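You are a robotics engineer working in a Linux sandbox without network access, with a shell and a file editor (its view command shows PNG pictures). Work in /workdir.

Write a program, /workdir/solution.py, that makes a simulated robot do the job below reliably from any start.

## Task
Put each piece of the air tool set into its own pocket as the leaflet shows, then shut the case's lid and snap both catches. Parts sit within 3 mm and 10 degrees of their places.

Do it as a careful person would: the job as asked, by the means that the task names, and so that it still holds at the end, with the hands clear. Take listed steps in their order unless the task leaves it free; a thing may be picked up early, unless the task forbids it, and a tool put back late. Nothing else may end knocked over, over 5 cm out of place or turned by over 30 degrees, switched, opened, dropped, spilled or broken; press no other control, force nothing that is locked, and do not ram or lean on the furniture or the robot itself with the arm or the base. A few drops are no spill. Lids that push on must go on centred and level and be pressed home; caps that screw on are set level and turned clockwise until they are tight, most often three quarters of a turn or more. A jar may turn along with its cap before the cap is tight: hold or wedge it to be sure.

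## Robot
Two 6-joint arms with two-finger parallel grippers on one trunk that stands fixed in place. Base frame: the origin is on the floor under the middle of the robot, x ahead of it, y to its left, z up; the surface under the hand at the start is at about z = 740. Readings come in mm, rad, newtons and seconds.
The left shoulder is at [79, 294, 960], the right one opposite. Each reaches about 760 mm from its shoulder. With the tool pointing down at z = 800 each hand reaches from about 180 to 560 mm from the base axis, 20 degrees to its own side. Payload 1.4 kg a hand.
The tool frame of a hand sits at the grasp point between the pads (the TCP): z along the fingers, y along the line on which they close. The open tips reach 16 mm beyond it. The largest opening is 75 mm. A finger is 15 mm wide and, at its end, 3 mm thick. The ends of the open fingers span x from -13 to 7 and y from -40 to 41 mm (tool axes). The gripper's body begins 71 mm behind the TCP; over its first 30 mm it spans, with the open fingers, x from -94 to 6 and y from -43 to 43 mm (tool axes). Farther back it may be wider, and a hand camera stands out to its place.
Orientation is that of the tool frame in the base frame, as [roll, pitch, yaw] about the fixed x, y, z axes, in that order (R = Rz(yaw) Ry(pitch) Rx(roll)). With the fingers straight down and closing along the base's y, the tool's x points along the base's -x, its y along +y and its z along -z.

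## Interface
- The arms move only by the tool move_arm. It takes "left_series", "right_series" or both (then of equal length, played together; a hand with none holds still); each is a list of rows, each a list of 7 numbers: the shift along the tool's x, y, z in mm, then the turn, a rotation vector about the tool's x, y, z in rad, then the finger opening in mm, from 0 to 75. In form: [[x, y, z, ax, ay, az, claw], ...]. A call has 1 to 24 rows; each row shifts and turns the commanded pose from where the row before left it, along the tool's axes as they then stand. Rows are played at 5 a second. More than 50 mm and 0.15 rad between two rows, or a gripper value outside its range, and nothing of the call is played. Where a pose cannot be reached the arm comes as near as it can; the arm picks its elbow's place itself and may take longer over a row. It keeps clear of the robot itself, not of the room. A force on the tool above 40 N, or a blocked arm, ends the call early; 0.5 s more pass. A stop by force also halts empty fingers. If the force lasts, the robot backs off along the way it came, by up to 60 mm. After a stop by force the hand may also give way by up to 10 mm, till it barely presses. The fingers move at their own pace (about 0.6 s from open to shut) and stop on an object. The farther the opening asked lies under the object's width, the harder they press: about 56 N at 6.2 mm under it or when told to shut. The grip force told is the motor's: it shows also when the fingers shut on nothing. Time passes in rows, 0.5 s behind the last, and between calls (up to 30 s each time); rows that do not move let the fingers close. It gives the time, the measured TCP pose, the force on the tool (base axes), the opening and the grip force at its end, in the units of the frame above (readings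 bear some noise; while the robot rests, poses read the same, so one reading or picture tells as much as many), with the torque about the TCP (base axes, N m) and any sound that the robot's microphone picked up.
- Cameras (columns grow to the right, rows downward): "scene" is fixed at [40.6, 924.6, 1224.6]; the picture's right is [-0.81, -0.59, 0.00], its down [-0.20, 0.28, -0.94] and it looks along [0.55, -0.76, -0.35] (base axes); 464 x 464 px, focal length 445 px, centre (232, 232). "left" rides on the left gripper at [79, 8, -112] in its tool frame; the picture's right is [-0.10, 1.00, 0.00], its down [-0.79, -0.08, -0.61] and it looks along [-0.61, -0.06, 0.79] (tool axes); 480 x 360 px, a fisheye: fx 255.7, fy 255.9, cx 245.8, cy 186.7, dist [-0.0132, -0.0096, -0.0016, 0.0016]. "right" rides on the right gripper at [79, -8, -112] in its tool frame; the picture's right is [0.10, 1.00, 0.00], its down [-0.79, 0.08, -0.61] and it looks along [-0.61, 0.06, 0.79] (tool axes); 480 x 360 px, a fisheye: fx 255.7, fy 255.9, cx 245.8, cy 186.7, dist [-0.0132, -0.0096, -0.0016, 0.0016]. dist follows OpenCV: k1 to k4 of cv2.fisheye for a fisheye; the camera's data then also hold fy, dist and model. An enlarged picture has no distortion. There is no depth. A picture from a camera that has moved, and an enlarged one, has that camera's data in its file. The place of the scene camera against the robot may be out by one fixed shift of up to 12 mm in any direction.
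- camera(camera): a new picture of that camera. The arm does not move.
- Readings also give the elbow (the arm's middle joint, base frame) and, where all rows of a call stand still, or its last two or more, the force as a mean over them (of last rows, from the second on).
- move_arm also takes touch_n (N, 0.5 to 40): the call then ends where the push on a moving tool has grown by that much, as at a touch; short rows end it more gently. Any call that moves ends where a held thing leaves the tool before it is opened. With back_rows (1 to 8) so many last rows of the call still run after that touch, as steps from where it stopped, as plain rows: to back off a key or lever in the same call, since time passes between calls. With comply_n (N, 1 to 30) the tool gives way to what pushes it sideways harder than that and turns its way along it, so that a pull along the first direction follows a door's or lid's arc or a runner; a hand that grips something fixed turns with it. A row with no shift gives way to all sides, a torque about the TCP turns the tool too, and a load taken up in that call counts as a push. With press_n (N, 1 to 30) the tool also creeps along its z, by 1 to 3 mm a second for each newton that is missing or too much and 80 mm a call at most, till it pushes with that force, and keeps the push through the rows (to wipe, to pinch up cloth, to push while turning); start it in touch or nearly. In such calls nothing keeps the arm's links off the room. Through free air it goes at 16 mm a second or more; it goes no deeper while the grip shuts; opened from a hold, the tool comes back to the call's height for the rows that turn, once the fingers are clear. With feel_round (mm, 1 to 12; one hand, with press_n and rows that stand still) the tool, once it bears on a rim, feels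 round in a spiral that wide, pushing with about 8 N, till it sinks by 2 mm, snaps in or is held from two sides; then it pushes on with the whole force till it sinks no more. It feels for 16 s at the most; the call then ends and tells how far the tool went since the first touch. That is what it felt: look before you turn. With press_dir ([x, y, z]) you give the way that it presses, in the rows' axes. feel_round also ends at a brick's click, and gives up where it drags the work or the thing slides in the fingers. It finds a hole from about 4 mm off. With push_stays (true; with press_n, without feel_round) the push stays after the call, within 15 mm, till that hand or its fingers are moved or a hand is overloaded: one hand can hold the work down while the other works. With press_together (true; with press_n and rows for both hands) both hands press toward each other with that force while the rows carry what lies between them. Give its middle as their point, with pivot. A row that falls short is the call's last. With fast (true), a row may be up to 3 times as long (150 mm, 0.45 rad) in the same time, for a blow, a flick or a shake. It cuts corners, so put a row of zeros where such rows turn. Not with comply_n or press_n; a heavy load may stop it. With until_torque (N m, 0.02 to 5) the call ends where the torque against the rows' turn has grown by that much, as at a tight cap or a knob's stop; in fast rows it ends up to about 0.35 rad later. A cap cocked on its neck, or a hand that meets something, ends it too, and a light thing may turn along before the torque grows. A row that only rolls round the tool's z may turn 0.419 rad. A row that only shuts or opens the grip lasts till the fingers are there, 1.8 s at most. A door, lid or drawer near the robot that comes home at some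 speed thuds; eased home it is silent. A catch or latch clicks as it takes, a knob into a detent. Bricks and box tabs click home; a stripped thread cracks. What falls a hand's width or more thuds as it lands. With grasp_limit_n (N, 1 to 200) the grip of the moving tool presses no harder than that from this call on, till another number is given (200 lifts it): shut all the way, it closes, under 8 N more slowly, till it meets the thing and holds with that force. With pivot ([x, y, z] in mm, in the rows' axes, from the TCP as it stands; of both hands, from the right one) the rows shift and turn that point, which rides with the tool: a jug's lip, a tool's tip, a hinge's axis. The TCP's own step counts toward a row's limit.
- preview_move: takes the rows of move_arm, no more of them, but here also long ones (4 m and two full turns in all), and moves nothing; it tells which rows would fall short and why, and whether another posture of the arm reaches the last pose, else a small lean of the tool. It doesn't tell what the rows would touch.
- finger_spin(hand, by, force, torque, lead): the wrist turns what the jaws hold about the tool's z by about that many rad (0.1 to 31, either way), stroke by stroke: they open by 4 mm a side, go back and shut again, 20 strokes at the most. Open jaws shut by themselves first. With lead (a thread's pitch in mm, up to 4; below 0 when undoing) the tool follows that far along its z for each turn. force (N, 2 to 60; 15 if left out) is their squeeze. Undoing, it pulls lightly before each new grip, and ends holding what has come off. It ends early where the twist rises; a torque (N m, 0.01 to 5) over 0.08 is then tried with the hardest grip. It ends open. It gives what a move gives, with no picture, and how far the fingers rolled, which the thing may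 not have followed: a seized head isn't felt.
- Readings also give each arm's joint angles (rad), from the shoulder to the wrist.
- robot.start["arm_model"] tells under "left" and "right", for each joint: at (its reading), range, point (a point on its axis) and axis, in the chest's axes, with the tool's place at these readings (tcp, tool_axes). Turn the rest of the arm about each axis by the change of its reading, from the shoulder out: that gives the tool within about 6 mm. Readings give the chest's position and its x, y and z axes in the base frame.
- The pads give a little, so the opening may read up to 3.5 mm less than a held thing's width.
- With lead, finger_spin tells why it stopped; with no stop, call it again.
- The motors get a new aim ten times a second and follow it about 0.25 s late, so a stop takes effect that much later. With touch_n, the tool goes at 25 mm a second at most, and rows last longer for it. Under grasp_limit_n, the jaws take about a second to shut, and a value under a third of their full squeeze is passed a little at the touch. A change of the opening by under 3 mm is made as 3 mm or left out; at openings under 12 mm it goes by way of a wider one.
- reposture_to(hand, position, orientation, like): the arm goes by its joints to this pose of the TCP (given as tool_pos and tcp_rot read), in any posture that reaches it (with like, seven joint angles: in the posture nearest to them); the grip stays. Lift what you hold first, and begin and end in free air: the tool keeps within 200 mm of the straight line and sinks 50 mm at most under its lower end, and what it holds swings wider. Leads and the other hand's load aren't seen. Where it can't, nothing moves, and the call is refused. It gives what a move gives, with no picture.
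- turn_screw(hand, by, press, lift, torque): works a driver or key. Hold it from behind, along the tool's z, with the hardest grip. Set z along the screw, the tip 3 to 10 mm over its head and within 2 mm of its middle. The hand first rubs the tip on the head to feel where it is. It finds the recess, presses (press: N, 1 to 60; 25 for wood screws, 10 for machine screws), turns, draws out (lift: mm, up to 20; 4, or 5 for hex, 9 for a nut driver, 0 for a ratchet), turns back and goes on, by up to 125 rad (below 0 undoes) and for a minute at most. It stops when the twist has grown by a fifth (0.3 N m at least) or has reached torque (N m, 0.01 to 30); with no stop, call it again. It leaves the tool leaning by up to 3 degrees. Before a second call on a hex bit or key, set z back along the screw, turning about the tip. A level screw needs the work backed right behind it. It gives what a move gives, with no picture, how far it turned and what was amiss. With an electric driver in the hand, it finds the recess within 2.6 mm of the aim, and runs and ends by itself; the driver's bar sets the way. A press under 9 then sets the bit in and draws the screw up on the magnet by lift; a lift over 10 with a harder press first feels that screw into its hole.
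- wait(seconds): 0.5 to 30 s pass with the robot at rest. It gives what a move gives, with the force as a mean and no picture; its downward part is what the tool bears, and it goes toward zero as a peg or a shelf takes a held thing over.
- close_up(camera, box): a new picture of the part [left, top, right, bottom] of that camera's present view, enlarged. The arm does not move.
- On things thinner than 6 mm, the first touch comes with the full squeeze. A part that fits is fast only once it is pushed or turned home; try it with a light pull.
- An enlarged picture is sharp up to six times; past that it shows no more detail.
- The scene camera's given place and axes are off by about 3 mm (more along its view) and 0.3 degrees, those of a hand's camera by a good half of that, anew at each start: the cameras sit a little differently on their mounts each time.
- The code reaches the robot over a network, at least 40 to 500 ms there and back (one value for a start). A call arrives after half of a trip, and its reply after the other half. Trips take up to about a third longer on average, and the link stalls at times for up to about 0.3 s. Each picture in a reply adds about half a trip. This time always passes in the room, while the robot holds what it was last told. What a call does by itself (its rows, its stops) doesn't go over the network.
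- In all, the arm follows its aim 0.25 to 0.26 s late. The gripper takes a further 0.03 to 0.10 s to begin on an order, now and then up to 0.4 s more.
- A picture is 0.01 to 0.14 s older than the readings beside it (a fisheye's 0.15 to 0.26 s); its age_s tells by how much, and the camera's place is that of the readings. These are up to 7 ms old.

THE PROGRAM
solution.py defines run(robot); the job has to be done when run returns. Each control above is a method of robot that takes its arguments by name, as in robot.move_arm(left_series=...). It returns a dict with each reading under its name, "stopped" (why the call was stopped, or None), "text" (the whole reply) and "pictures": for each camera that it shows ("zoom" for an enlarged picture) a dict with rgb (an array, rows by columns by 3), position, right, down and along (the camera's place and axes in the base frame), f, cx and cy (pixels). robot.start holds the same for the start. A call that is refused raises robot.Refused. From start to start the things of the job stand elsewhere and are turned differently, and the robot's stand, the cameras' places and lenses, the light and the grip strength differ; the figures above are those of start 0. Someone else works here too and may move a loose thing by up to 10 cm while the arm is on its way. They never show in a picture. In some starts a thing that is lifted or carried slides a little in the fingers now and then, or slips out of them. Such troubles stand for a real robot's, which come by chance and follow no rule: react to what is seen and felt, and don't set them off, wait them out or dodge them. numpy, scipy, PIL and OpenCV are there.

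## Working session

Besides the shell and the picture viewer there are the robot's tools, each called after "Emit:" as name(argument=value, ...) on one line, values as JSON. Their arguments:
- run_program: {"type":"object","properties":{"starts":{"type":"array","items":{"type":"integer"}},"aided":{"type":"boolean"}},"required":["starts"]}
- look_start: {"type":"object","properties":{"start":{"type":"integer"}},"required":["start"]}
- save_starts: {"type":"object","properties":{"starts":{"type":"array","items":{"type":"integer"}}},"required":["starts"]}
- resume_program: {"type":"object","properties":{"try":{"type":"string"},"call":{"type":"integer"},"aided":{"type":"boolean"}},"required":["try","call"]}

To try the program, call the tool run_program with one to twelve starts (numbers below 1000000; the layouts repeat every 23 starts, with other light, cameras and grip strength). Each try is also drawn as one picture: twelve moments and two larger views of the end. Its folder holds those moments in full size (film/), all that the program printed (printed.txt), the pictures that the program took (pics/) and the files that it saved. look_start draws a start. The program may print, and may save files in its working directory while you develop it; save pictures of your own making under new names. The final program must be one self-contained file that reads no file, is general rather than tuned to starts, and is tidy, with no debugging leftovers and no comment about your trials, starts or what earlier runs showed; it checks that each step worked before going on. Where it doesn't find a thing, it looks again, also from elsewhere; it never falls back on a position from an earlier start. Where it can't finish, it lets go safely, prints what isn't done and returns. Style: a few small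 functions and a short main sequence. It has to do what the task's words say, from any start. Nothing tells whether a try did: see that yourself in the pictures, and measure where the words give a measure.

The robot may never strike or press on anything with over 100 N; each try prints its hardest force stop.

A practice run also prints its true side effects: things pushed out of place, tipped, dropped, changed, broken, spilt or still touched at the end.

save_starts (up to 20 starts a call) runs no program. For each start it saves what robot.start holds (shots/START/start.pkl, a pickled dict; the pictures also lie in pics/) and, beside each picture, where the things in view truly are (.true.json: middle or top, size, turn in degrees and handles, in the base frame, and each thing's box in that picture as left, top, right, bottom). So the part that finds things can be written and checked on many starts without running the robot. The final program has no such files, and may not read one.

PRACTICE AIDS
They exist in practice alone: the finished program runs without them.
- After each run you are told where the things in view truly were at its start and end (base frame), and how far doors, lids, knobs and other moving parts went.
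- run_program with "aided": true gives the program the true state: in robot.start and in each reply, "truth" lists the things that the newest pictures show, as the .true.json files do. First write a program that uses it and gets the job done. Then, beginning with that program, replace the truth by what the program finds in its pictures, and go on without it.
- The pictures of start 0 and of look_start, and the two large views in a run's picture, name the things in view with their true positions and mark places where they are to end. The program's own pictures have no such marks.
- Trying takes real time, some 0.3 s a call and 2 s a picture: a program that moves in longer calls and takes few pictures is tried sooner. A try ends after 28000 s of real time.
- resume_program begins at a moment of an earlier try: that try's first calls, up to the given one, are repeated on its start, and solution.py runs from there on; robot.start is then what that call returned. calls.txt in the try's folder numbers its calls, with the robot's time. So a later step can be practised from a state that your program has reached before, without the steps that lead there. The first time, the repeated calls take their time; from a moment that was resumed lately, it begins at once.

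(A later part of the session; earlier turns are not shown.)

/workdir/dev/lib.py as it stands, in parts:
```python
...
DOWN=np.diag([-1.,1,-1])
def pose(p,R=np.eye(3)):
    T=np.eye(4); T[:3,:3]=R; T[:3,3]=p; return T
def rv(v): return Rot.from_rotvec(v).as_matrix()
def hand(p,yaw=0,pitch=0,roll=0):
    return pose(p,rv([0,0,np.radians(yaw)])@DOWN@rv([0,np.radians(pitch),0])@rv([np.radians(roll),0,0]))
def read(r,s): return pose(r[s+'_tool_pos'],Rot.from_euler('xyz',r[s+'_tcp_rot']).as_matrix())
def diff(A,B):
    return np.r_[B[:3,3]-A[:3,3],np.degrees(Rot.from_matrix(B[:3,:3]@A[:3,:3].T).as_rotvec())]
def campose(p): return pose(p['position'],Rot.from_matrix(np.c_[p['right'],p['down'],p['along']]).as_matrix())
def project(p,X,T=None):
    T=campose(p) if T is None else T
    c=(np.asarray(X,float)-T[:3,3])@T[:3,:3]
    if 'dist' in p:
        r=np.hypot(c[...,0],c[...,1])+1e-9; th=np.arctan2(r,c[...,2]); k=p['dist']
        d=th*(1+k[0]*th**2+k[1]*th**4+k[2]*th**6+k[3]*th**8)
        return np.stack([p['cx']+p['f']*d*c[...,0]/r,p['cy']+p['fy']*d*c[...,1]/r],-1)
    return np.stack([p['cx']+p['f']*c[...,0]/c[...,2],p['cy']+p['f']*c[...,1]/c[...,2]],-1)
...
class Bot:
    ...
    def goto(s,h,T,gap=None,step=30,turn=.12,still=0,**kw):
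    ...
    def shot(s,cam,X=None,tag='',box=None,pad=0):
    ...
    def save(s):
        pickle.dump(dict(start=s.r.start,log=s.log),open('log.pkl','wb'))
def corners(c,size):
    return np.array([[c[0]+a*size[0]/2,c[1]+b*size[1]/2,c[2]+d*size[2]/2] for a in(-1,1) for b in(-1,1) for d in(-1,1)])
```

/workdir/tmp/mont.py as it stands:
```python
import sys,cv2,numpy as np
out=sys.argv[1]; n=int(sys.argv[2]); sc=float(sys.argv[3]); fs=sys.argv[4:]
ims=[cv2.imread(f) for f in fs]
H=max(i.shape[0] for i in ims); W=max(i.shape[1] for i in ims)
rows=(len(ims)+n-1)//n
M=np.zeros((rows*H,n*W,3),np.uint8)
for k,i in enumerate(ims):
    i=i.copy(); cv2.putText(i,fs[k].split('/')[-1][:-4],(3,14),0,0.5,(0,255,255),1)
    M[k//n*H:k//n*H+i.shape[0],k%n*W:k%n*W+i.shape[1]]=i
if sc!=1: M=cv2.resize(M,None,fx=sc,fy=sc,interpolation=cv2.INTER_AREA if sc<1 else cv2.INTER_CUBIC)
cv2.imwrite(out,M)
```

Emit:
run_program(starts=[0], aided=true)

```text
start 0: the program ran to its end; ended at 56 s after 70 calls; force stops 0; side effects: none; picture: runs/005_start0/film.png
truly, at the start (base frame, mm): blow gun middle [572.0, 222.0, 751.0], turned -126.0 degrees; dial gauge middle [402.0, -404.0, 752.0], turned -106.0 degrees; thread tape roll middle [334.0, -261.0, 749.0], turned 45.0 degrees; tire chuck middle [381.0, 187.0, 749.0], turned -83.0 degrees; quick coupler middle [438.0, -474.0, 762.0], turned -139.0 degrees; hex reducer middle [502.0, -338.0, 755.0], turned -112.0 degrees; quick coupler middle [422.0, -235.0, 762.0], turned 79.0 degrees; hex reducer middle [388.0, -562.0, 755.0], turned -29.0 degrees; steel nipple middle [533.0, -224.0, 760.0], turned 174.0 degrees; steel nipple middle [477.0, -286.0, 760.0], turned 15.0 degrees; steel nipple middle [352.0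, -470.0, 760.0], turned -169.0 degrees; tee connector middle [309.0, 181.0, 748.0], turned -68.0 degrees; elbow connector middle [483.0, 343.0, 748.0], turned 121.0 degrees; straight connector middle [313.0, 79.0, 748.0], turned 123.0 degrees; left case catch middle [346.0, 35.0, 757.0], turned to 60.0 degrees (shut 0.0, open 60.0); air tool case middle [452.0, -50.0, 752.0], turned -90.0 degrees
truly, at the end (base frame, mm): blow gun middle [572.0, 222.0, 751.0], turned -126.0 degrees; dial gauge middle [402.0, -404.0, 752.0], turned -106.0 degrees; thread tape roll middle [334.0, -261.0, 749.0], turned 45.0 degrees; tire chuck middle [381.0, 187.0, 749.0], turned -83.0 degrees; quick coupler middle [438.0, -474.0, 762.0], turned -139.0 degrees; hex reducer middle [502.0, -338.0, 755.0], turned -112.0 degrees; quick coupler middle [422.0, -235.0, 762.0], turned 79.0 degrees; hex reducer middle [388.0, -562.0, 755.0], turned -29.0 degrees; steel nipple middle [533.0, -224.0, 760.0], turned 174.0 degrees; steel nipple middle [477.0, -286.0, 760.0], turned 15.0 degrees; steel nipple middle [352.0, -470.0, 760.0], turned -169.0 degrees; tee connector middle [309.0, 181.0, 748.0], turned -68.0 degrees; elbow connector middle [483.0, 343.0, 748.0], turned 121.0 degrees; straight connector middle [313.0, 79.0, 748.0], turned 123.0 degrees; left case catch middle [346.0, 35.0, 757.0], turned to 60.0 degrees (shut 0.0, open 60.0); air tool case middle [452.0, -50.0, 752.0], turned -90.0 degrees
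truly, parts that move: left case catch turns from 0 (shut) to 60 (open) degrees: 60 at the start, 60 to 60 on the way, 60 at the end; clear case lid turns from 0 (shut) to 108 (open) degrees: 108 at the start, 108 to 108 on the way, 108 at the end; right case catch turns from 0 (shut) to 60 (open) degrees: 60 at the start, 60 to 60 on the way, 60 at the end
.7  -1.1 -20.    0.1] [371.4, 57.8, 948.7] [-2.3, 3.1, -1.5]
(1, 0, 0) [-71.1  87.8  29.6  -1.1 -20.1   0.2] [371.9, 57.8, 949.6] [-2.9, 5.2, -1.6]
(1, 0, 0) [-70.9  86.8  29.5  -1.1 -20.1   0.2] [373.1, 56.8, 949.5] [-3.0, 4.4, -0.8]
(1, 0, 0) [-71.7  87.1  29.6  -1.1 -20.1   0.3] [373.3, 57.1, 949.6] [-3.1, 3.1, -1.9]
(-1, 0, 0) [-70.8  86.8  29.6  -1.1 -20.1   0.2] [373.2, 56.8, 949.6] [-1.4, 2.0, 0.7]
(-1, 0, 0) [-69.8  86.8  29.5  -1.1 -20.1   0.2] [373.2, 56.8, 949.5] [-0.8, 2.5, -0.9]
(-1, 0, 0) [-68.9  86.7  29.6  -1.1 -20.1   0.2] [373.1, 56.7, 949.6] [-0.4, 0.3, 1.1]
(-1, 0, 0) [-69.4  86.6  28.4  -1.1 -19.9   0.1] [371.6, 56.6, 948.4] [2.0, -1.3, 1.5]
(-1, 0, 0) [-68.3  86.7  28.5  -1.1 -19.9   0.1] [371.7, 56.7, 948.5] [1.2, -1.9, 1.8]
(0, 1, 0) [-69.2  86.8  26.7  -0.9 -19.7  -0. ] [370.8, 57.8, 946.7] [1.4, -1.0, 1.6]
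(0, 1, 0) [-69.4  86.3  26.1  -0.7 -19.7   0.1] [370.6, 58.3, 946.1] [2.9, -1.5, 1.2]
(0, 1, 0) [-69.5  87.   24.3  -0.4 -19.5   0.1] [370.5, 60.0, 944.3] [1.8, -2.4, 1.2]
(0, 1, 0) [-69.9  85.5  24.4  -0.6 -19.5   0. ] [370.1, 59.5, 944.4] [2.8, -4.2, 0.7]
(0, 1, 0) [-70.6  86.6  22.6  -0.4 -19.4  -0. ] [369.4, 61.6, 942.6] [3.4, -4.0, 1.3]
(0, -1, 0) [-70.8  87.4  22.5  -0.3 -19.3  -0. ] [369.2, 61.4, 942.5] [1.6, -3.5, 0.3]
(0, -1, 0) [-71.5  87.   22.3  -0.4 -19.3  -0.1] [368.5, 60.0, 942.3] [-1.0, 0.9, -1.5]
(0, -1, 0) [-70.8  88.4  23.3  -0.4 -19.4  -0.1] [369.2, 60.4, 943.3] [-1.4, 1.2, -1.4]
(0, -1, 0) [-71.1  88.6  23.6  -0.4 -19.4  -0.1] [368.9, 59.6, 943.6] [-1.6, 2.7, -1.4]
(0, -1, 0) [-70.1  88.4  25.4  -0.7 -19.7  -0. ] [369.9, 58.4, 945.4] [-2.3, 3.3, -0.8]
(0, 0, -1) [-70.1  88.4  26.3  -0.8 -19.7  -0. ] [369.9, 58.4, 945.3] [-0.1, 0.6, -0.5]
(0, 0, -1) [-70.1  88.3  27.2  -0.8 -19.7  -0. ] [369.9, 58.3, 945.2] [-0.9, 2.8, -0.5]
(0, 0, -1) [-69.8  88.   28.2  -0.9 -19.7  -0. ] [370.2, 58.0, 945.2] [-0.5, 1.8, -0.6]
(0, 0, -1) [-68.8  87.7  28.9  -0.9 -19.8   0.1] [371.2, 57.7, 944.9] [-1.9, 2.0, 0.4]
(0, 0, -1) [-68.8  87.7  29.9  -0.9 -19.8   0.1] [371.2, 57.7, 944.9] [-1.6, 1.9, 0.4]
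(0, 0, 1) [-68.9  87.5  29.   -0.9 -19.8   0.1] [371.1, 57.5, 945.0] [-2.5, 1.9, -0.7]
(0, 0, 1) [-69.1  87.5  28.   -1.  -19.8  -0. ] [370.9, 57.5, 945.0] [-1.2, 3.4, -1.0]
(0, 0, 1) [-69.1  87.5  27.1  -1.  -19.8  -0. ] [370.9, 57.5, 945.1] [-1.5, 2.3, -1.1]
(0, 0, 1) [-69.2  87.6  26.1  -1.  -19.8  -0. ] [370.8, 57.6, 945.1] [-1.2, 2.0, -0.2]
(0, 0, 1) [-70.1  87.7  25.3  -0.9 -19.7   0. ] [369.9, 57.7, 945.3] [-1.0, 0.7, -0.7]
```

```bash
cd /workdir; head -20 runs/005_start0/printed.txt; ls runs/005_start0; python3 tmp/mont.py tmp/a.png 4 0.7 $(ls runs/005_start0/pics/*zoom*.png | head -16) && echo ok
```

```text
/workdir/runs/005_start0 True 2
[440, -50, 930] 0 0 0 [-21.7  78.9  12.3  -2.8  -3.1  -0.2] [-8.4, 7.0, -4.6] [0.59, 0.866, 0.0, 0.733, 1.471, 1.56, 0.586] 0.5
[470, -50, 900] 0 20 0 [-51.6  78.6  42.9  -2.9 -23.2   0.3] [2.2, 0.4, -0.9] [0.59, 0.866, 0.0, 0.73, 1.471, 1.56, 0.586] 2.4
[430, -50, 850] 0 0 0 [-44.5  86.1  25.2  -0.  -19.2  -0.2] [3.2, -2.8, 0.2] [0.702, 0.506, 0.0, 1.597, 0.777, 1.784, 0.668] 3.8
[440, 0, 880] -45 0 0 [-56.1  85.2  27.2  -0.3 -19.8   0. ] [2.0, -2.6, 0.2] [0.691, 0.386, 0.0, 1.662, 0.82, 1.785, -0.124] 5.8
[440, 0, 880] -90 0 0 [-56.6  87.7  26.6  -0.4 -19.4   0.6] [-0.7, -1.1, -0.7] [0.761, 0.351, 0.0, 1.752, 0.785, 1.799, -0.829] 7.5
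[440, 0, 860] -120 0 0 [-49.6  86.7  27.3  -0.3 -19.5   0.4] [0.9, -1.6, 0.3] [0.778, 0.339, 0.0, 1.881, 0.674, 1.805, -1.339] 9.4
[420, -50, 880] 40 0 0 [-54.4  86.5  19.1  -0.1 -19.5  -0.2] [0.9, -1.7, -0.3] [0.695, 0.33, 0.0, 1.768, 0.777, 1.785, 1.361] 12.1
[400, -50, 880] 0 -15 0 [-53.9  87.   12.3  -0.5 -19.2   0.6] [2.3, -2.9, -0.1] [0.853, 0.243, 0.0, 1.951, 0.525, 2.005, 0.77] 14.3
[440, 20, 850] -20 10 0 [-47.6  87.   32.1  -0.6 -20.5   0.4] [-3.9, 2.1, -0.3] [0.564, 0.515, 0.0, 1.553, 0.937, 1.714, 0.22] 15.8
[380, -100, 850] -30 0 0 [-44.   88.3  12.5  -0.7 -19.4  -0. ] [-3.5, 3.4, -0.8] [0.913, 0.572, 0.0, 1.552, 0.796, 1.829, 0.36] 17.4
[440, -30, 920] -30 0 15 [-68.8  88.8  19.9   0.3 -19.6   0.3] [1.1, -1.2, -1.6] [0.625, 0.365, 0.0, 1.545, 0.934, 1.513, 0.077] 19.3
[440, -30, 920] -30 0 -15 [-70.   88.6  28.   -1.1 -19.9   0. ] [-1.9, 2.5, -1.2] [0.833, 0.464, 0.0, 1.415, 1.091, 2.063, 0.309] 21.2
(1, 0, 0) [-69.9  87.9  28.3  -1.1 -20.    0.1] [371.1, 57.9, 948.3] [-2.8, 3.9, -1.8]
(1, 0, 0) [-70.6  87.8  28.7  -1.1 -20.    0.1] [371.4, 57.8, 948.7] [-2.3, 3.1, -1.5]
(1, 0, 0) [-71.1  87.8  29.6  -1.1 -20.1   0.2] [371.9, 57.8, 949.6] [-2.9, 5.2, -1.6]
(1, 0, 0) [-70.9  86.8  29.5  -1.1 -20.1   0.2] [373.1, 56.8, 949.5] [-3.0, 4.4, -0.8]
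(1, 0, 0) [-71.7  87.1  29.6  -1.1 -20.1   0.3] [373.3, 57.1, 949.6] [-3.1, 3.1, -1.9]
(-1, 0, 0) [-70.8  86.8  29.6  -1.1 -20.1   0.2] [373.2, 56.8, 949.6] [-1.4, 2.0, 0.7]
(-1, 0, 0) [-69.8  86.8  29.5  -1.1 -20.1   0.2] [373.2, 56.8, 949.5] [-0.8, 2.5, -0.9]
calls.txt
film
film.png
log.pkl
pics
printed.txt
solution.py
ok
```

View /workdir/tmp/a.png

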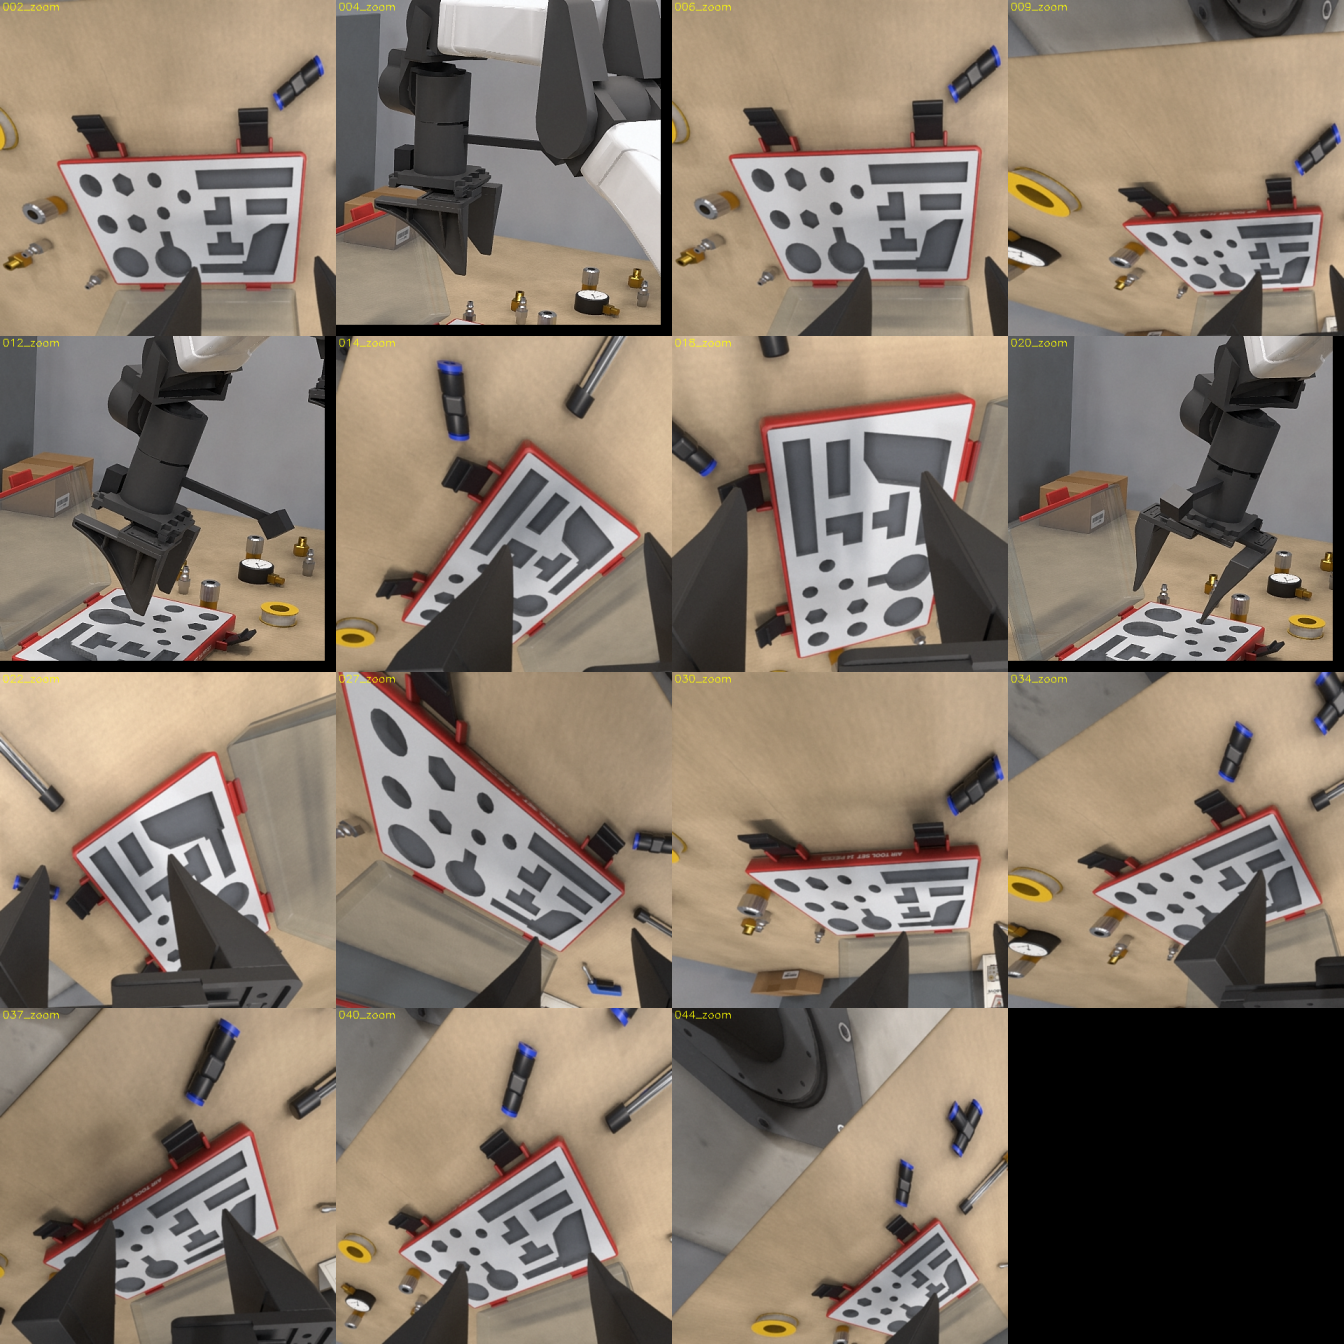

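```bash
cd /workdir; cat >> dev/lib.py <<'E'
class Arm:
    def __init__(s,start,h):
        m=start['arm_model'][h]; k=[0,1,3,4,5,6]; s.h=h
        s.at=np.array(m['at'])[k]; s.range=np.array(m['range'])[k]
        s.point=np.array(m['point'])[k]+start['chest position']; s.axis=np.array(m['axis'])[k]
        s.axis/=np.linalg.norm(s.axis,axis=1,keepdims=True)
        s.T0=pose(np.array(m['tcp'])+start['chest position'],Rot.from_matrix(np.array(m['tool_axes']).T).as_matrix())
    def frames(s,q):
        T=np.eye(4); out=[]
        for a,p,d in zip(s.axis,s.point,q-s.at):
            R=rv(a*d); T=T@pose(p-R@p,R); out.append(T)
        return out
    def fk(s,q): return s.frames(q)[-1]@s.T0
    def jac(s,q):
        F=s.frames(q); T=F[-1]@s.T0; J=np.zeros((6,6))
        for i,f in enumerate(F):
            a=f[:3,:3]@s.axis[i]; p=f[:3,:3]@s.point[i]+f[:3,3]
            J[:3,i]=np.cross(a,T[:3,3]-p); J[3:,i]=a
        return T,J
    def ik(s,G,q=None,margin=.08):
        q=s.at.copy() if q is None else q.copy(); W=np.r_[1,1,1,200,200,200]
        for _ in range(60):
            T,J=s.jac(q); e=diff(T,G); e[3:]=np.radians(e[3:]); e*=W; J=J*W[:,None]
            if np.linalg.norm(e)<.05: return q
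            d=np.linalg.solve(J.T@J+25*np.eye(6),J.T@e); d*=min(1,.4/abs(d).max())
            q=np.clip(q+d,s.range[:,0]+margin,s.range[:,1]-margin)
        return None
def joints(r,h): return np.array(r[h+'_joint angles'])[[0,1,3,4,5,6]]
E
cat > tmp/t.py <<'E'
import sys; sys.path.insert(0,'dev')
from lib import *
np.set_printoptions(precision=2,suppress=True,linewidth=150)
d=pickle.load(open('runs/005_start0/log.pkl','rb'))
seen={}
for e in d['log']:
    for t in (e.get('truth') or []): seen[t['name']]=t
for k in seen:
    if 'case' in k: print(seen[k])
A=Arm(d['start'],'left')
for e in d['log'][:36]:
    if e['kind']=='move': print(diff(A.fk(joints(e['r'],'left')),read(e['r'],'left')))
for e in d['log'][:12]:
    if e['kind']=='pic' and e['h']=='left': print((np.linalg.inv(read(e['r'],'left'))@campose(e['p']))[:3].ravel(), e['box'],e['p']['f'],e['p']['cx'],e['p']['cy'])
for s in range(4):
    st=pickle.load(open(f'shots/{s}/start.pkl','rb'))
    for h in('left','right'):
        A=Arm(st,h); q=np.array([0,0,np.pi/2,np.pi/2,np.pi/2,0]); F=A.frames(q)
        print(h,np.array([f[:3,:3]@p+f[:3,3] for f,p in zip(F,A.point)]).ravel(),A.fk(q)[:3,3],diff(hand([0,0,0]),A.fk(q))[3:])
        if s==0: print(np.array([f[:3,:3]@p for f,p in zip(F,A.axis)]).ravel())
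        print('   cam',(np.linalg.inv(read(st,h))@campose(st['pictures'][h]))[:3].ravel())
E
python3 tmp/t.py
```

```text
{'name': 'left case catch', 'centre': [346.0, 35.0, 757.0], 'handles': [[335.0, 35.0, 763.0]], 'moves': 'turns', 'axis': [0.0, -1.0, 0.0], 'pivot': [360.0, 35.0, 749.0], 'now': 60.0, 'shut_open': [0.0, 60.0]}
{'name': 'air tool case', 'centre': [452.0, -50.0, 752.0], 'size': [284.0, 193.0, 24.0], 'yaw': -90.0, 'tilt': 0, 'foot_top_z': [740.0, 764.0]}
{'name': 'clear case lid', 'centre': [600.0, -50.0, 843.0], 'handles': [[618.0, -50.0, 939.0]], 'moves': 'turns', 'axis': [0.0, 1.0, 0.0], 'pivot': [545.0, -50.0, 764.0], 'now': 108.0, 'shut_open': [0.0, 108.0]}
{'name': 'right case catch', 'centre': [346.0, -135.0, 757.0], 'handles': [[335.0, -135.0, 763.0]], 'moves': 'turns', 'axis': [0.0, -1.0, 0.0], 'pivot': [360.0, -135.0, 749.0], 'now': 60.0, 'shut_open': [0.0, 60.0]}
[ 0.39 -0.19  0.35 -0.   -0.02  0.08]
[ 0.02 -0.17  0.27 -0.02  0.01  0.08]
[ 0.26 -0.21  0.04  0.02  0.05  0.14]
[ 0.43 -0.3   0.37 -0.06 -0.    0.01]
[-0.23  0.07  0.22 -0.06  0.05  0.03]
[-0.06 -0.57  0.16 -0.13 -0.07 -0.05]
[ 0.2  -0.24  0.3  -0.03 -0.    0.02]
[ 0.39 -0.08  0.28  0.03 -0.04  0.04]
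[ 0.2   0.07  0.17  0.   -0.1   0.1 ]
[ 0.45 -0.19  0.29  0.04 -0.04  0.02]
[-0.39 -0.6   0.53 -0.04 -0.03 -0.  ]
[  -0.1    -0.79   -0.61   79.38    1.     -0.08   -0.06    7.7     0.     -0.61    0.79 -112.66] [np.float64(66.49423812149846), np.float64(9.70019486265008), np.float64(318.682267885941), np.float64(189.3865753692074)] 321.2 365.3 418.5
[  -0.1    -0.79   -0.61   79.38    1.     -0.08   -0.06    7.7     0.     -0.61    0.79 -112.66] None 255.7 245.8 186.7
[  -0.1    -0.79   -0.61   79.28    1.     -0.08   -0.06    7.69   -0.     -0.61    0.79 -112.45] [np.float64(67.12929170118375), np.float64(9.290302005558743), np.float64(319.2027526805948), np.float64(188.64156352227195)] 322.3 363.2 419.2
[  -0.1    -0.79   -0.61   79.19    1.     -0.08   -0.06    7.69   -0.     -0.61    0.79 -112.34] None 255.7 245.8 186.7
[  -0.1    -0.79   -0.61   79.24    1.     -0.08   -0.06    7.76    0.     -0.61    0.79 -112.5 ] [np.float64(16.53501268972215), np.float64(19.793488161927144), np.float64(322.25357246711195), np.float64(202.72387996800487)] 191.1 409.5 409.5
[  -0.1    -0.79   -0.61   79.24    1.     -0.08   -0.06    7.76    0.     -0.61    0.79 -112.5 ] None 255.7 245.8 186.7
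left [  60.    300.2   919.     80.02  300.21  959.9    79.99  300.14 1223.9   325.01  300.15 1283.89  364.48  300.17 1209.89  325.02  300.16 1174.59] [ 280.96  300.24 1043.57] [0. 0. 0.]
[ 0.  0. -1.  0.  1. -0.  0.  1. -0.  0.  1. -0.  1. -0. -0.  0. -0.  1.]
   cam [  -0.1    -0.79   -0.61   79.37    1.     -0.08   -0.06    7.65   -0.     -0.61    0.79 -112.34]
right [  60.   -299.8   919.     80.02 -299.75  959.9    80.   -299.73 1223.89  325.02 -299.77 1283.86  364.52 -299.8  1209.9   324.98 -299.75 1174.56] [ 280.92 -299.8  1043.6 ] [-0.    0.01  0.  ]
[ 0.  0.  1. -0.  1.  0. -0.  1.  0. -0.  1.  0. -1. -0.  0. -0. -0. -1.]
   cam [   0.1    -0.79   -0.61   78.34    1.      0.08    0.06   -8.43   -0.     -0.61    0.79 -112.65]
left [  60.    300.    919.1    79.99  299.93  960.     79.95  299.93 1224.    324.94  299.99 1284.04  364.44  299.99 1209.96  324.97  299.99 1174.74] [ 280.95  300.04 1043.68] [ 0. -0. -0.]
   cam [  -0.1    -0.79   -0.61   78.76    1.     -0.08   -0.06    8.29    0.     -0.61    0.79 -112.68]
right [  60.   -300.    919.1    80.   -300.01  960.     80.   -299.98 1223.98  324.95 -299.98 1284.01  364.47 -299.99 1209.98  324.98 -300.   1174.71] [ 280.99 -300.05 1043.63] [ 0.01 -0.    0.  ]
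   cam [   0.1    -0.79   -0.61   79.49    1.      0.08    0.06   -7.57   -0.     -0.61    0.79 -112.54]
left [  60.1   299.9   919.3    80.1   299.84  960.2    80.16  299.91 1224.19  325.1   299.86 1284.15  364.66  299.95 1210.19  325.09  299.93 1174.85] [ 281.11  299.93 1043.91] [-0.    0.01  0.  ]
   cam [  -0.1    -0.79   -0.61   79.11    1.     -0.08   -0.06    8.24    0.     -0.61    0.79 -112.43]
right [  60.1  -300.1   919.3    80.12 -300.06  960.2    80.03 -300.05 1224.2   325.1  -300.09 1284.22  364.6  -300.04 1210.26  325.04 -300.1  1174.92] [ 281.07 -300.1  1043.94] [ 0.01 -0.    0.  ]
   cam [   0.1    -0.79   -0.61   79.5     1.      0.08    0.06   -8.08    0.     -0.61    0.79 -112.66]
left [  59.9   300.1   919.1    79.87  300.08  960.     79.85  300.03 1224.02  324.85  300.05 1284.05  364.36  300.08 1209.99  324.89  300.1  1174.75] [ 280.89  300.11 1043.71] [-0. -0. -0.]
   cam [  -0.1    -0.79   -0.61   79.19    1.     -0.08   -0.06    7.28   -0.     -0.61    0.79 -112.54]
right [  59.9  -299.9   919.1    79.9  -299.84  960.     79.93 -299.85 1223.98  324.92 -299.88 1284.05  364.38 -299.95 1210.04  324.87 -299.89 1174.74] [ 280.93 -299.88 1043.72] [ 0. -0. -0.]
   cam [   0.1    -0.79   -0.61   78.07    1.      0.08    0.06   -8.14   -0.     -0.61    0.79 -112.74]
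```

```bash
cd /workdir; python3 - <<'E'
s=open('dev/lib.py').read()
s+='''
SIDE={'left':1,'right':-1}
LIM=np.array([[-2.583,3.019],[-1.536,2.059],[.035,3.054],[-1.536,1.536],[.035,3.107],[-2.059,2.059]])
def ik(h,T):
    sg=SIDE[h]; R=T[:3,:3]; W=T[:3,3]+R@[-44,0,-166.3]-[60,300*sg,960]
    az=np.arctan2(W[1],W[0]); a,b,c=Rot.from_matrix(rv([0,0,-az])@R@DOWN).as_euler('YXZ')
    x=np.hypot(W[0],W[1])-20+74*np.sin(a); z=W[2]+74*np.cos(a); L1,L2=264,252.24
    k=(x*x+z*z-L1**2-L2**2)/(2*L1*L2)
    if abs(k)>1: return None
    e=np.arccos(k); q2=np.arctan2(x,z)-np.arctan2(L2*np.sin(e),L1+L2*k); q4=e+np.arctan2(60,245)
    q=np.array([-sg*az,q2,q4,a+np.pi-q2-q4,np.pi/2+sg*b,sg*c])
    return q
def ok(h,T,m=.08):
    q=ik(h,T); return q is not None and (q>LIM[:,0]+m).all() and (q<LIM[:,1]-m).all()
'''
open('dev/lib.py','w').write(s)
E
cat > tmp/t.py <<'E'
import sys; sys.path.insert(0,'dev')
from lib import *
np.set_printoptions(precision=3,suppress=True,linewidth=150)
d=pickle.load(open('runs/005_start0/log.pkl','rb'))
for e in d['log'][:36:4]:
    print(ik('left',read(e['r'],'left'))-joints(e['r'],'left'))
A=Arm(d['start'],'right'); q=A.at+[.2,.1,.2,-.4,.3,.5]; print(ik('right',A.fk(q))-q)
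for h,p in (('left',[400,50,900]),):
    for y in(100,50,0,-50):
        print(y,[(pi,ok(h,hand([430,y,880],0,pi))) for pi in(-20,-10,0,10,20)])
print(hand([0,0,0],0,20)[:3,2])
E
python3 tmp/t.py
cat > solution.py <<'E'
import sys,time
sys.path.insert(0,'/workdir/dev')
from lib import *
def run(robot):
    np.set_printoptions(precision=1,suppress=True,linewidth=150)
    b=Bot(robot); rng=np.random.default_rng(0)
    c=[t for t in robot.start['truth'] if 'catch' in t['name']][0]
    c=np.array(c['centre'])+[106,-85 if 'left' in c['name'] else 85,7]
    case=corners(c,[190,284,0])
    for h in('left','right'):
        sg=SIDE[h]; home=b.cmd[h].copy(); n=0
        b.goto(h,hand([330,sg*200,900]))
        while n<26:
            p=c+[rng.uniform(-110,-10),sg*rng.uniform(-40,200),rng.uniform(70,170)]
            T=hand(p,rng.uniform(-110,110),rng.uniform(-25,20),rng.uniform(-10,10))
            if not ok(h,T,.15): continue
            C=T@np.linalg.inv(read(robot.start,h))@campose(robot.start['pictures'][h])
            uv=project(robot.start['pictures'][h],corners(c,[120,200,0]),C)
            if uv.min()<15 or uv[:,0].max()>465 or uv[:,1].max()>270: continue
            if max((T@[-94,y,-71,1])[0] for y in(-45,45))>c[0]+90 or C[2,3]<850: continue
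            A=b.cmd[h]
            if not all(ok(h,pose(A[:3,3]*(1-t)+T[:3,3]*t,A[:3,:3]@rv(t*Rot.from_matrix(A[:3,:3].T@T[:3,:3]).as_rotvec())),.12) for t in np.linspace(0,1,12)): continue
            n+=1
            r=b.goto(h,T,still=2)
            print(h,diff(T,read(r,h)),r[h+'_force'],r[h+'_joint angles'])
            b.shot(h,case,pad=10,tag='case')
        for d in [(.5,0,0)]*0+[(1,0,0)]*4+[(-1,0,0)]*8+[(0,1,0)]*4+[(0,-1,0)]*8+[(0,0,-1)]*4+[(0,0,1)]*8:
            if h=='right': break
            T=b.cmd[h].copy(); T[:3,3]+=d
            r=b.goto(h,T); print(d,diff(T,read(r,h)),r[h+'_tool_pos'],r[h+'_force'])
        b.goto(h,hand([330,sg*200,900])); b.goto(h,hand([280,sg*400,950]))
    b.save()
E
```

```text
[-0.     0.002 -0.004  0.002  0.     0.001]
[-0.    -0.001  0.001  0.    -0.     0.001]
[-0.     0.002 -0.002  0.002  0.     0.002]
[-0.001  0.001 -0.002  0.    -0.001 -0.001]
[-0.001 -0.001  0.001  0.    -0.001  0.   ]
[ 0.    -0.001  0.001 -0.003 -0.001 -0.   ]
[-0.001  0.    -0.001  0.     0.001 -0.   ]
[-0.001 -0.001  0.002 -0.002  0.001  0.001]
[-0.     0.001 -0.002  0.001  0.001 -0.   ]
[ 0.001 -0.     0.001 -0.     0.     0.001]
100 [(-20, np.True_), (-10, np.True_), (0, np.True_), (10, np.False_), (20, False)]
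50 [(-20, np.True_), (-10, np.True_), (0, np.True_), (10, False), (20, False)]
0 [(-20, np.True_), (-10, np.True_), (0, False), (10, False), (20, False)]
-50 [(-20, np.True_), (-10, False), (0, False), (10, False), (20, False)]
[-0.342  0.    -0.94 ]
```

Emit:
run_program(starts=[0,3], aided=true)

```text
start 0: the program ran to its end; ended at 210 s after 147 calls; force stops 0; side effects: none; picture: runs/006_start0/film.png
truly, at the start (base frame, mm): blow gun middle [572.0, 222.0, 751.0], turned -126.0 degrees; dial gauge middle [402.0, -404.0, 752.0], turned -106.0 degrees; thread tape roll middle [334.0, -261.0, 749.0], turned 45.0 degrees; tire chuck middle [381.0, 187.0, 749.0], turned -83.0 degrees; quick coupler middle [438.0, -474.0, 762.0], turned -139.0 degrees; hex reducer middle [502.0, -338.0, 755.0], turned -112.0 degrees; quick coupler middle [422.0, -235.0, 762.0], turned 79.0 degrees; hex reducer middle [388.0, -562.0, 755.0], turned -29.0 degrees; steel nipple middle [533.0, -224.0, 760.0], turned 174.0 degrees; steel nipple middle [477.0, -286.0, 760.0], turned 15.0 degrees; steel nipple middle [352.0, -470.0, 760.0], turned -169.0 degrees; tee connector middle [309.0, 181.0, 748.0], turned -68.0 degrees; elbow connector middle [483.0, 343.0, 748.0], turned 121.0 degrees; straight connector middle [313.0, 79.0, 748.0], turned 123.0 degrees; left case catch middle [346.0, 35.0, 757.0], turned to 60.0 degrees (shut 0.0, open 60.0); air tool case middle [452.0, -50.0, 752.0], turned -90.0 degrees
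truly, at the end (base frame, mm): blow gun middle [572.0, 222.0, 751.0], turned -126.0 degrees; dial gauge middle [402.0, -404.0, 752.0], turned -106.0 degrees; thread tape roll middle [334.0, -261.0, 749.0], turned 45.0 degrees; tire chuck middle [381.0, 187.0, 749.0], turned -83.0 degrees; quick coupler middle [438.0, -474.0, 762.0], turned -139.0 degrees; hex reducer middle [502.0, -338.0, 755.0], turned -112.0 degrees; quick coupler middle [422.0, -235.0, 762.0], turned 79.0 degrees; hex reducer middle [388.0, -562.0, 755.0], turned -29.0 degrees; steel nipple middle [533.0, -224.0, 760.0], turned 174.0 degrees; steel nipple middle [477.0, -286.0, 760.0], turned 15.0 degrees; steel nipple middle [352.0, -470.0, 760.0], turned -169.0 degrees; tee connector middle [309.0, 181.0, 748.0], turned -68.0 degrees; elbow connector middle [483.0, 343.0, 748.0], turned 121.0 degrees; straight connector middle [313.0, 79.0, 748.0], turned 123.0 degrees; right case catch middle [346.0, -135.0, 757.0], turned to 60.0 degrees (shut 0.0, open 60.0); left case catch middle [346.0, 35.0, 757.0], turned to 60.0 degrees (shut 0.0, open 60.0)
truly, parts that move: left case catch turns from 0 (shut) to 60 (open) degrees: 60 at the start, 60 to 60 on the way, 60 at the end; right case catch turns from 0 (shut) to 60 (open) degrees: 60 at the start, 60 to 60 on the way, 60 at the end
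916, 0.81, 1.88, -1.009]
right [-1.  -1.  -4.8 -0.8  0.8  0.4] [-1.1, -0.6, -1.6] [0.52, 0.384, 0.0, 1.628, 0.897, 1.71, -0.073]
right [-0.   0.   4.2  0.3 -0.1  0.3] [-1.5, -2.6, 1.2] [0.723, 0.449, 0.0, 1.653, 0.869, 1.819, 0.663]
right [ 0.4  0.2 -3.5 -0.1  0.3 -0.3] [1.3, 1.5, -0.5] [0.428, 0.346, 0.0, 1.778, 1.014, 1.48, -1.105]
right [ 1.2 -1.7 -3.9 -0.5  0.5 -0. ] [3.1, 0.3, -0.6] [0.426, 0.506, 0.0, 1.59, 1.037, 1.323, 1.342]
right [-0.4  1.1 -3.3 -0.5  0.4 -0.3] [3.9, 1.6, -0.2] [0.379, 0.518, 0.0, 1.496, 1.121, 1.25, -1.15]
right [ 1.4 -0.7 -2.1  0.1  0.4  0. ] [2.7, 1.1, -0.1] [0.579, 0.314, 0.0, 1.909, 0.705, 1.428, 1.895]
right [ 0.   3.1  2.3  0.3  0.1 -0.4] [0.9, 0.3, 0.9] [0.492, 0.354, 0.0, 1.89, 0.698, 1.751, 1.025]
right [ 0.8 -1.2  2.  -0.1 -0.4 -1. ] [-3.4, -1.1, -0.7] [0.506, 0.461, 0.0, 1.548, 1.223, 1.485, -0.613]
right [-0.5 -0.6 -3.7 -0.3  0.7  0.4] [4.3, 1.1, 0.8] [0.257, 0.689, 0.0, 1.283, 1.269, 1.312, 0.949]
right [ 1.   1.3 -1.5  0.   1.1 -0.7] [3.7, 1.5, -0.2] [0.396, 0.452, 0.0, 1.642, 1.07, 1.41, 0.885]
right [ 0.5 -1.  -2.5 -0.7  0.9 -0.6] [3.4, 0.6, 0.0] [0.436, 0.429, 0.0, 1.805, 0.674, 1.325, -0.522]
right [ 1.4 -0.7  1.8 -0.1 -0.4  0.2] [0.0, 0.8, 0.5] [0.417, 0.688, 0.0, 1.332, 1.241, 1.372, 0.518]
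right [ 0.7 -0.2 -3.9 -0.1  1.  -1. ] [4.1, 3.4, 1.1] [0.721, 0.731, 0.0, 1.264, 1.267, 1.539, -0.611]
right [-0.6  0.1 -3.3 -0.4  0.7  0. ] [1.5, 1.2, -0.2] [0.272, 0.504, 0.0, 1.707, 1.012, 1.468, 0.019]
right [ 0.4 -0.3 -1.7 -0.5  0.6 -0.9] [3.5, 0.6, 0.6] [0.325, 0.106, 0.0, 1.991, 0.798, 1.354, -0.948]
right [-3.8 -0.1  1.8 -0.3  0.4 -0.3] [-3.9, 0.1, -0.9] [0.176, 0.323, 0.0, 1.92, 0.588, 1.346, -0.963]
right [ 1.1 -0.9  2.4  0.4  0.2 -0.1] [-3.6, -3.5, 0.7] [0.609, 0.731, 0.0, 1.265, 1.011, 1.681, 0.243]
right [ 0.7 -1.4 -6.4 -0.7  1.1 -0.2] [-0.3, -0.7, -2.4] [0.719, 0.616, 0.0, 1.23, 1.309, 1.796, 1.717]
right [-0.8  0.5  0.1 -0.6  0.3 -0.7] [2.8, 2.0, 1.3] [0.428, 0.148, 0.0, 1.946, 0.866, 1.773, 0.906]
right [-2.2  0.5 -2.2 -0.4  0.4 -0.4] [-1.0, 0.6, -1.2] [0.188, 0.14, 0.0, 1.915, 0.805, 1.564, -0.258]
right [ 2.7 -1.7  2.8 -0.1 -0.2 -0. ] [-5.3, -3.8, -1.1] [0.555, 0.887, 0.0, 0.974, 1.333, 1.583, 1.222]
right [ 0.5  0.1 -6.1 -0.6  0.7 -0.7] [2.3, 0.4, -0.3] [0.449, 0.733, 0.0, 1.087, 1.353, 1.271, -1.08]
right [-2.3  2.9 -2.  -0.4  1.2  0.3] [3.7, 1.6, -1.1] [0.394, 0.262, 0.0, 2.131, 0.501, 1.702, 0.14]
right [-0.9  0.3  1.9 -0.3 -0.1 -0.5] [-3.0, -0.4, 0.4] [0.234, 0.335, 0.0, 1.812, 0.726, 1.229, -1.019]

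start 3: the program ran to its end; ended at 205 s after 146 calls; force stops 0; side effects: none; picture: runs/006_start3/film.png
truly, at the start (base frame, mm): blow gun middle [587.0, 433.0, 751.0], turned 73.0 degrees; dial gauge middle [532.0, -502.0, 752.0], turned 69.0 degrees; thread tape roll middle [599.0, -269.0, 749.0], turned -98.0 degrees; tire chuck middle [404.0, 255.0, 749.0], turned -105.0 degrees; quick coupler middle [561.0, -339.0, 762.0], turned 75.0 degrees; hex reducer middle [295.0, -235.0, 755.0], turned 32.0 degrees; quick coupler middle [598.0, -196.0, 762.0], turned -28.0 degrees; hex reducer middle [515.0, -302.0, 755.0], turned 20.0 degrees; steel nipple middle [614.0, -84.0, 760.0], turned 102.0 degrees; steel nipple middle [307.0, -481.0, 760.0], turned -85.0 degrees; steel nipple middle [433.0, -281.0, 760.0], turned -90.0 degrees; tee connector middle [464.0, 368.0, 748.0], turned -61.0 degrees; elbow connector middle [343.0, 274.0, 748.0], turned -101.0 degrees; straight connector middle [314.0, 140.0, 748.0], turned -168.0 degrees; left case catch middle [346.0, 85.0, 757.0], turned to 60.0 degrees (shut 0.0, open 60.0); air tool case middle [452.0, 0.0, 752.0], turned -90.0 degrees
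truly, at the end (base frame, mm): blow gun middle [587.0, 433.0, 751.0], turned 73.0 degrees; dial gauge middle [532.0, -502.0, 752.0], turned 69.0 degrees; thread tape roll middle [599.0, -269.0, 749.0], turned -98.0 degrees; tire chuck middle [404.0, 255.0, 749.0], turned -105.0 degrees; quick coupler middle [561.0, -339.0, 762.0], turned 75.0 degrees; hex reducer middle [295.0, -235.0, 755.0], turned 32.0 degrees; quick coupler middle [598.0, -196.0, 762.0], turned -28.0 degrees; hex reducer middle [515.0, -302.0, 755.0], turned 20.0 degrees; steel nipple middle [614.0, -84.0, 760.0], turned 102.0 degrees; steel nipple middle [307.0, -481.0, 760.0], turned -85.0 degrees; steel nipple middle [433.0, -281.0, 760.0], turned -90.0 degrees; tee connector middle [464.0, 368.0, 748.0], turned -61.0 degrees; elbow connector middle [343.0, 274.0, 748.0], turned -101.0 degrees; straight connector middle [314.0, 140.0, 748.0], turned -168.0 degrees; right case catch middle [346.0, -85.0, 757.0], turned to 60.0 degrees (shut 0.0, open 60.0); left case catch middle [346.0, 85.0, 757.0], turned to 60.0 degrees (shut 0.0, open 60.0)
truly, parts that move: left case catch turns from 0 (shut) to 60 (open) degrees: 60 at the start, 60 to 60 on the way, 60 at the end; right case catch turns from 0 (shut) to 60 (open) degrees: 60 at the start, 60 to 60 on the way, 60 at the end
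.81, 0.794, 1.466, 0.084]
right [ 1.2  2.4 -0.7  0.3 -0.   0.6] [2.7, 0.8, -0.1] [0.447, 0.176, 0.0, 1.878, 0.888, 1.665, 0.812]
right [ 0.1 -2.8  1.6 -0.1 -0.3  0.2] [-7.9, -3.0, -1.8] [0.45, 0.602, 0.0, 1.417, 1.204, 1.553, 1.002]
right [-0.6 -1.5 -4.3 -0.8  0.6 -0.8] [0.8, 0.2, -0.3] [0.595, 0.607, 0.0, 1.365, 1.005, 1.552, 0.251]
right [-2.1  2.3  3.3  0.8 -0.   0.7] [-4.5, -2.0, -0.9] [0.475, 0.721, 0.0, 1.18, 1.374, 1.655, 0.918]
right [-0.6 -0.4 -2.7 -0.2  0.6 -0.4] [2.4, 3.9, -2.2] [0.902, 0.569, 0.0, 1.703, 0.916, 1.874, -0.916]
right [-2.7 -1.3 -6.3 -1.   1.   0.4] [-0.8, 0.5, -1.9] [0.628, 0.492, 0.0, 1.475, 0.962, 1.737, 0.035]
right [-0.9 -0.9  4.4  0.7  0.1  0.3] [-2.5, -4.5, -0.2] [0.808, 0.581, 0.0, 1.447, 0.965, 1.827, 0.752]
right [ 0.2  1.7 -2.  -0.3  0.4 -0. ] [3.4, 2.5, 0.4] [0.555, 0.429, 0.0, 1.655, 1.045, 1.484, -0.981]
right [ 0.6 -2.7 -4.1 -0.5  0.5  0.1] [4.2, 2.2, -0.4] [0.536, 0.581, 0.0, 1.473, 1.049, 1.325, 1.454]
right [-0.4  1.7 -2.8 -0.4  0.7 -0.4] [5.5, 2.6, 0.3] [0.49, 0.597, 0.0, 1.374, 1.133, 1.25, -1.031]
right [ 3.2  2.   3.5  0.9 -0.4 -0.2] [1.2, 1.2, 1.8] [0.6, 0.443, 0.0, 1.756, 0.749, 1.768, 1.131]
right [ 0.3 -1.6  2.6 -0.  -0.1 -0.8] [-6.0, -4.7, -1.1] [0.614, 0.564, 0.0, 1.388, 1.274, 1.471, -0.51]
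right [-1.1  0.6 -3.9 -0.6  0.5  0.4] [6.3, 1.7, 1.0] [0.368, 0.747, 0.0, 1.183, 1.279, 1.307, 1.068]
right [ 0.1  0.1 -2.1  0.1  0.8 -0.6] [3.0, 1.0, 0.1] [0.511, 0.52, 0.0, 1.541, 1.077, 1.41, 1.0]
right [ 0.5 -0.8 -2.1 -0.5  0.7 -0.8] [2.7, 2.1, 0.0] [0.55, 0.501, 0.0, 1.696, 0.677, 1.353, -0.405]
right [-0.5  0.6  3.   0.2 -0.3  0.1] [-3.5, -2.0, -0.5] [0.524, 0.773, 0.0, 1.18, 1.286, 1.358, 0.627]
right [-0.5  2.7 -2.3  0.3  1.  -0.4] [3.5, 2.4, -0.5] [0.396, 0.559, 0.0, 1.618, 1.031, 1.445, 0.15]
right [ 1.2 -1.1 -1.3 -0.5  0.4 -0.7] [2.3, 1.4, -0.1] [0.466, 0.169, 0.0, 1.92, 0.777, 1.389, -0.81]
right [-4.  -0.8  1.9 -0.2  0.6 -0.4] [-3.7, -0.7, -0.1] [0.307, 0.358, 0.0, 1.874, 0.572, 1.384, -0.833]
right [ 0.4 -0.7  5.5  0.8 -0.1  0.1] [-5.1, -4.7, -0.7] [0.695, 0.866, 0.0, 1.014, 1.127, 1.689, 0.326]
right [ 0.   1.3 -0.4 -0.   0.4  0.2] [1.8, 2.1, 0.3] [0.559, 0.244, 0.0, 1.831, 0.906, 1.782, 1.021]
right [-2.5 -0.2 -4.  -0.5  0.8 -0.3] [-0.4, 1.0, -1.4] [0.335, 0.194, 0.0, 1.859, 0.815, 1.604, -0.12]
right [ 2.6  1.1  6.2  0.9 -0.2  0.2] [0.4, -1.6, 1.1] [0.517, 0.311, 0.0, 2.028, 0.541, 1.723, 0.262]
right [-1.5  0.7  2.  -0.2 -0.2 -0.5] [-3.9, -0.5, -1.1] [0.361, 0.375, 0.0, 1.761, 0.695, 1.26, -0.888]
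```

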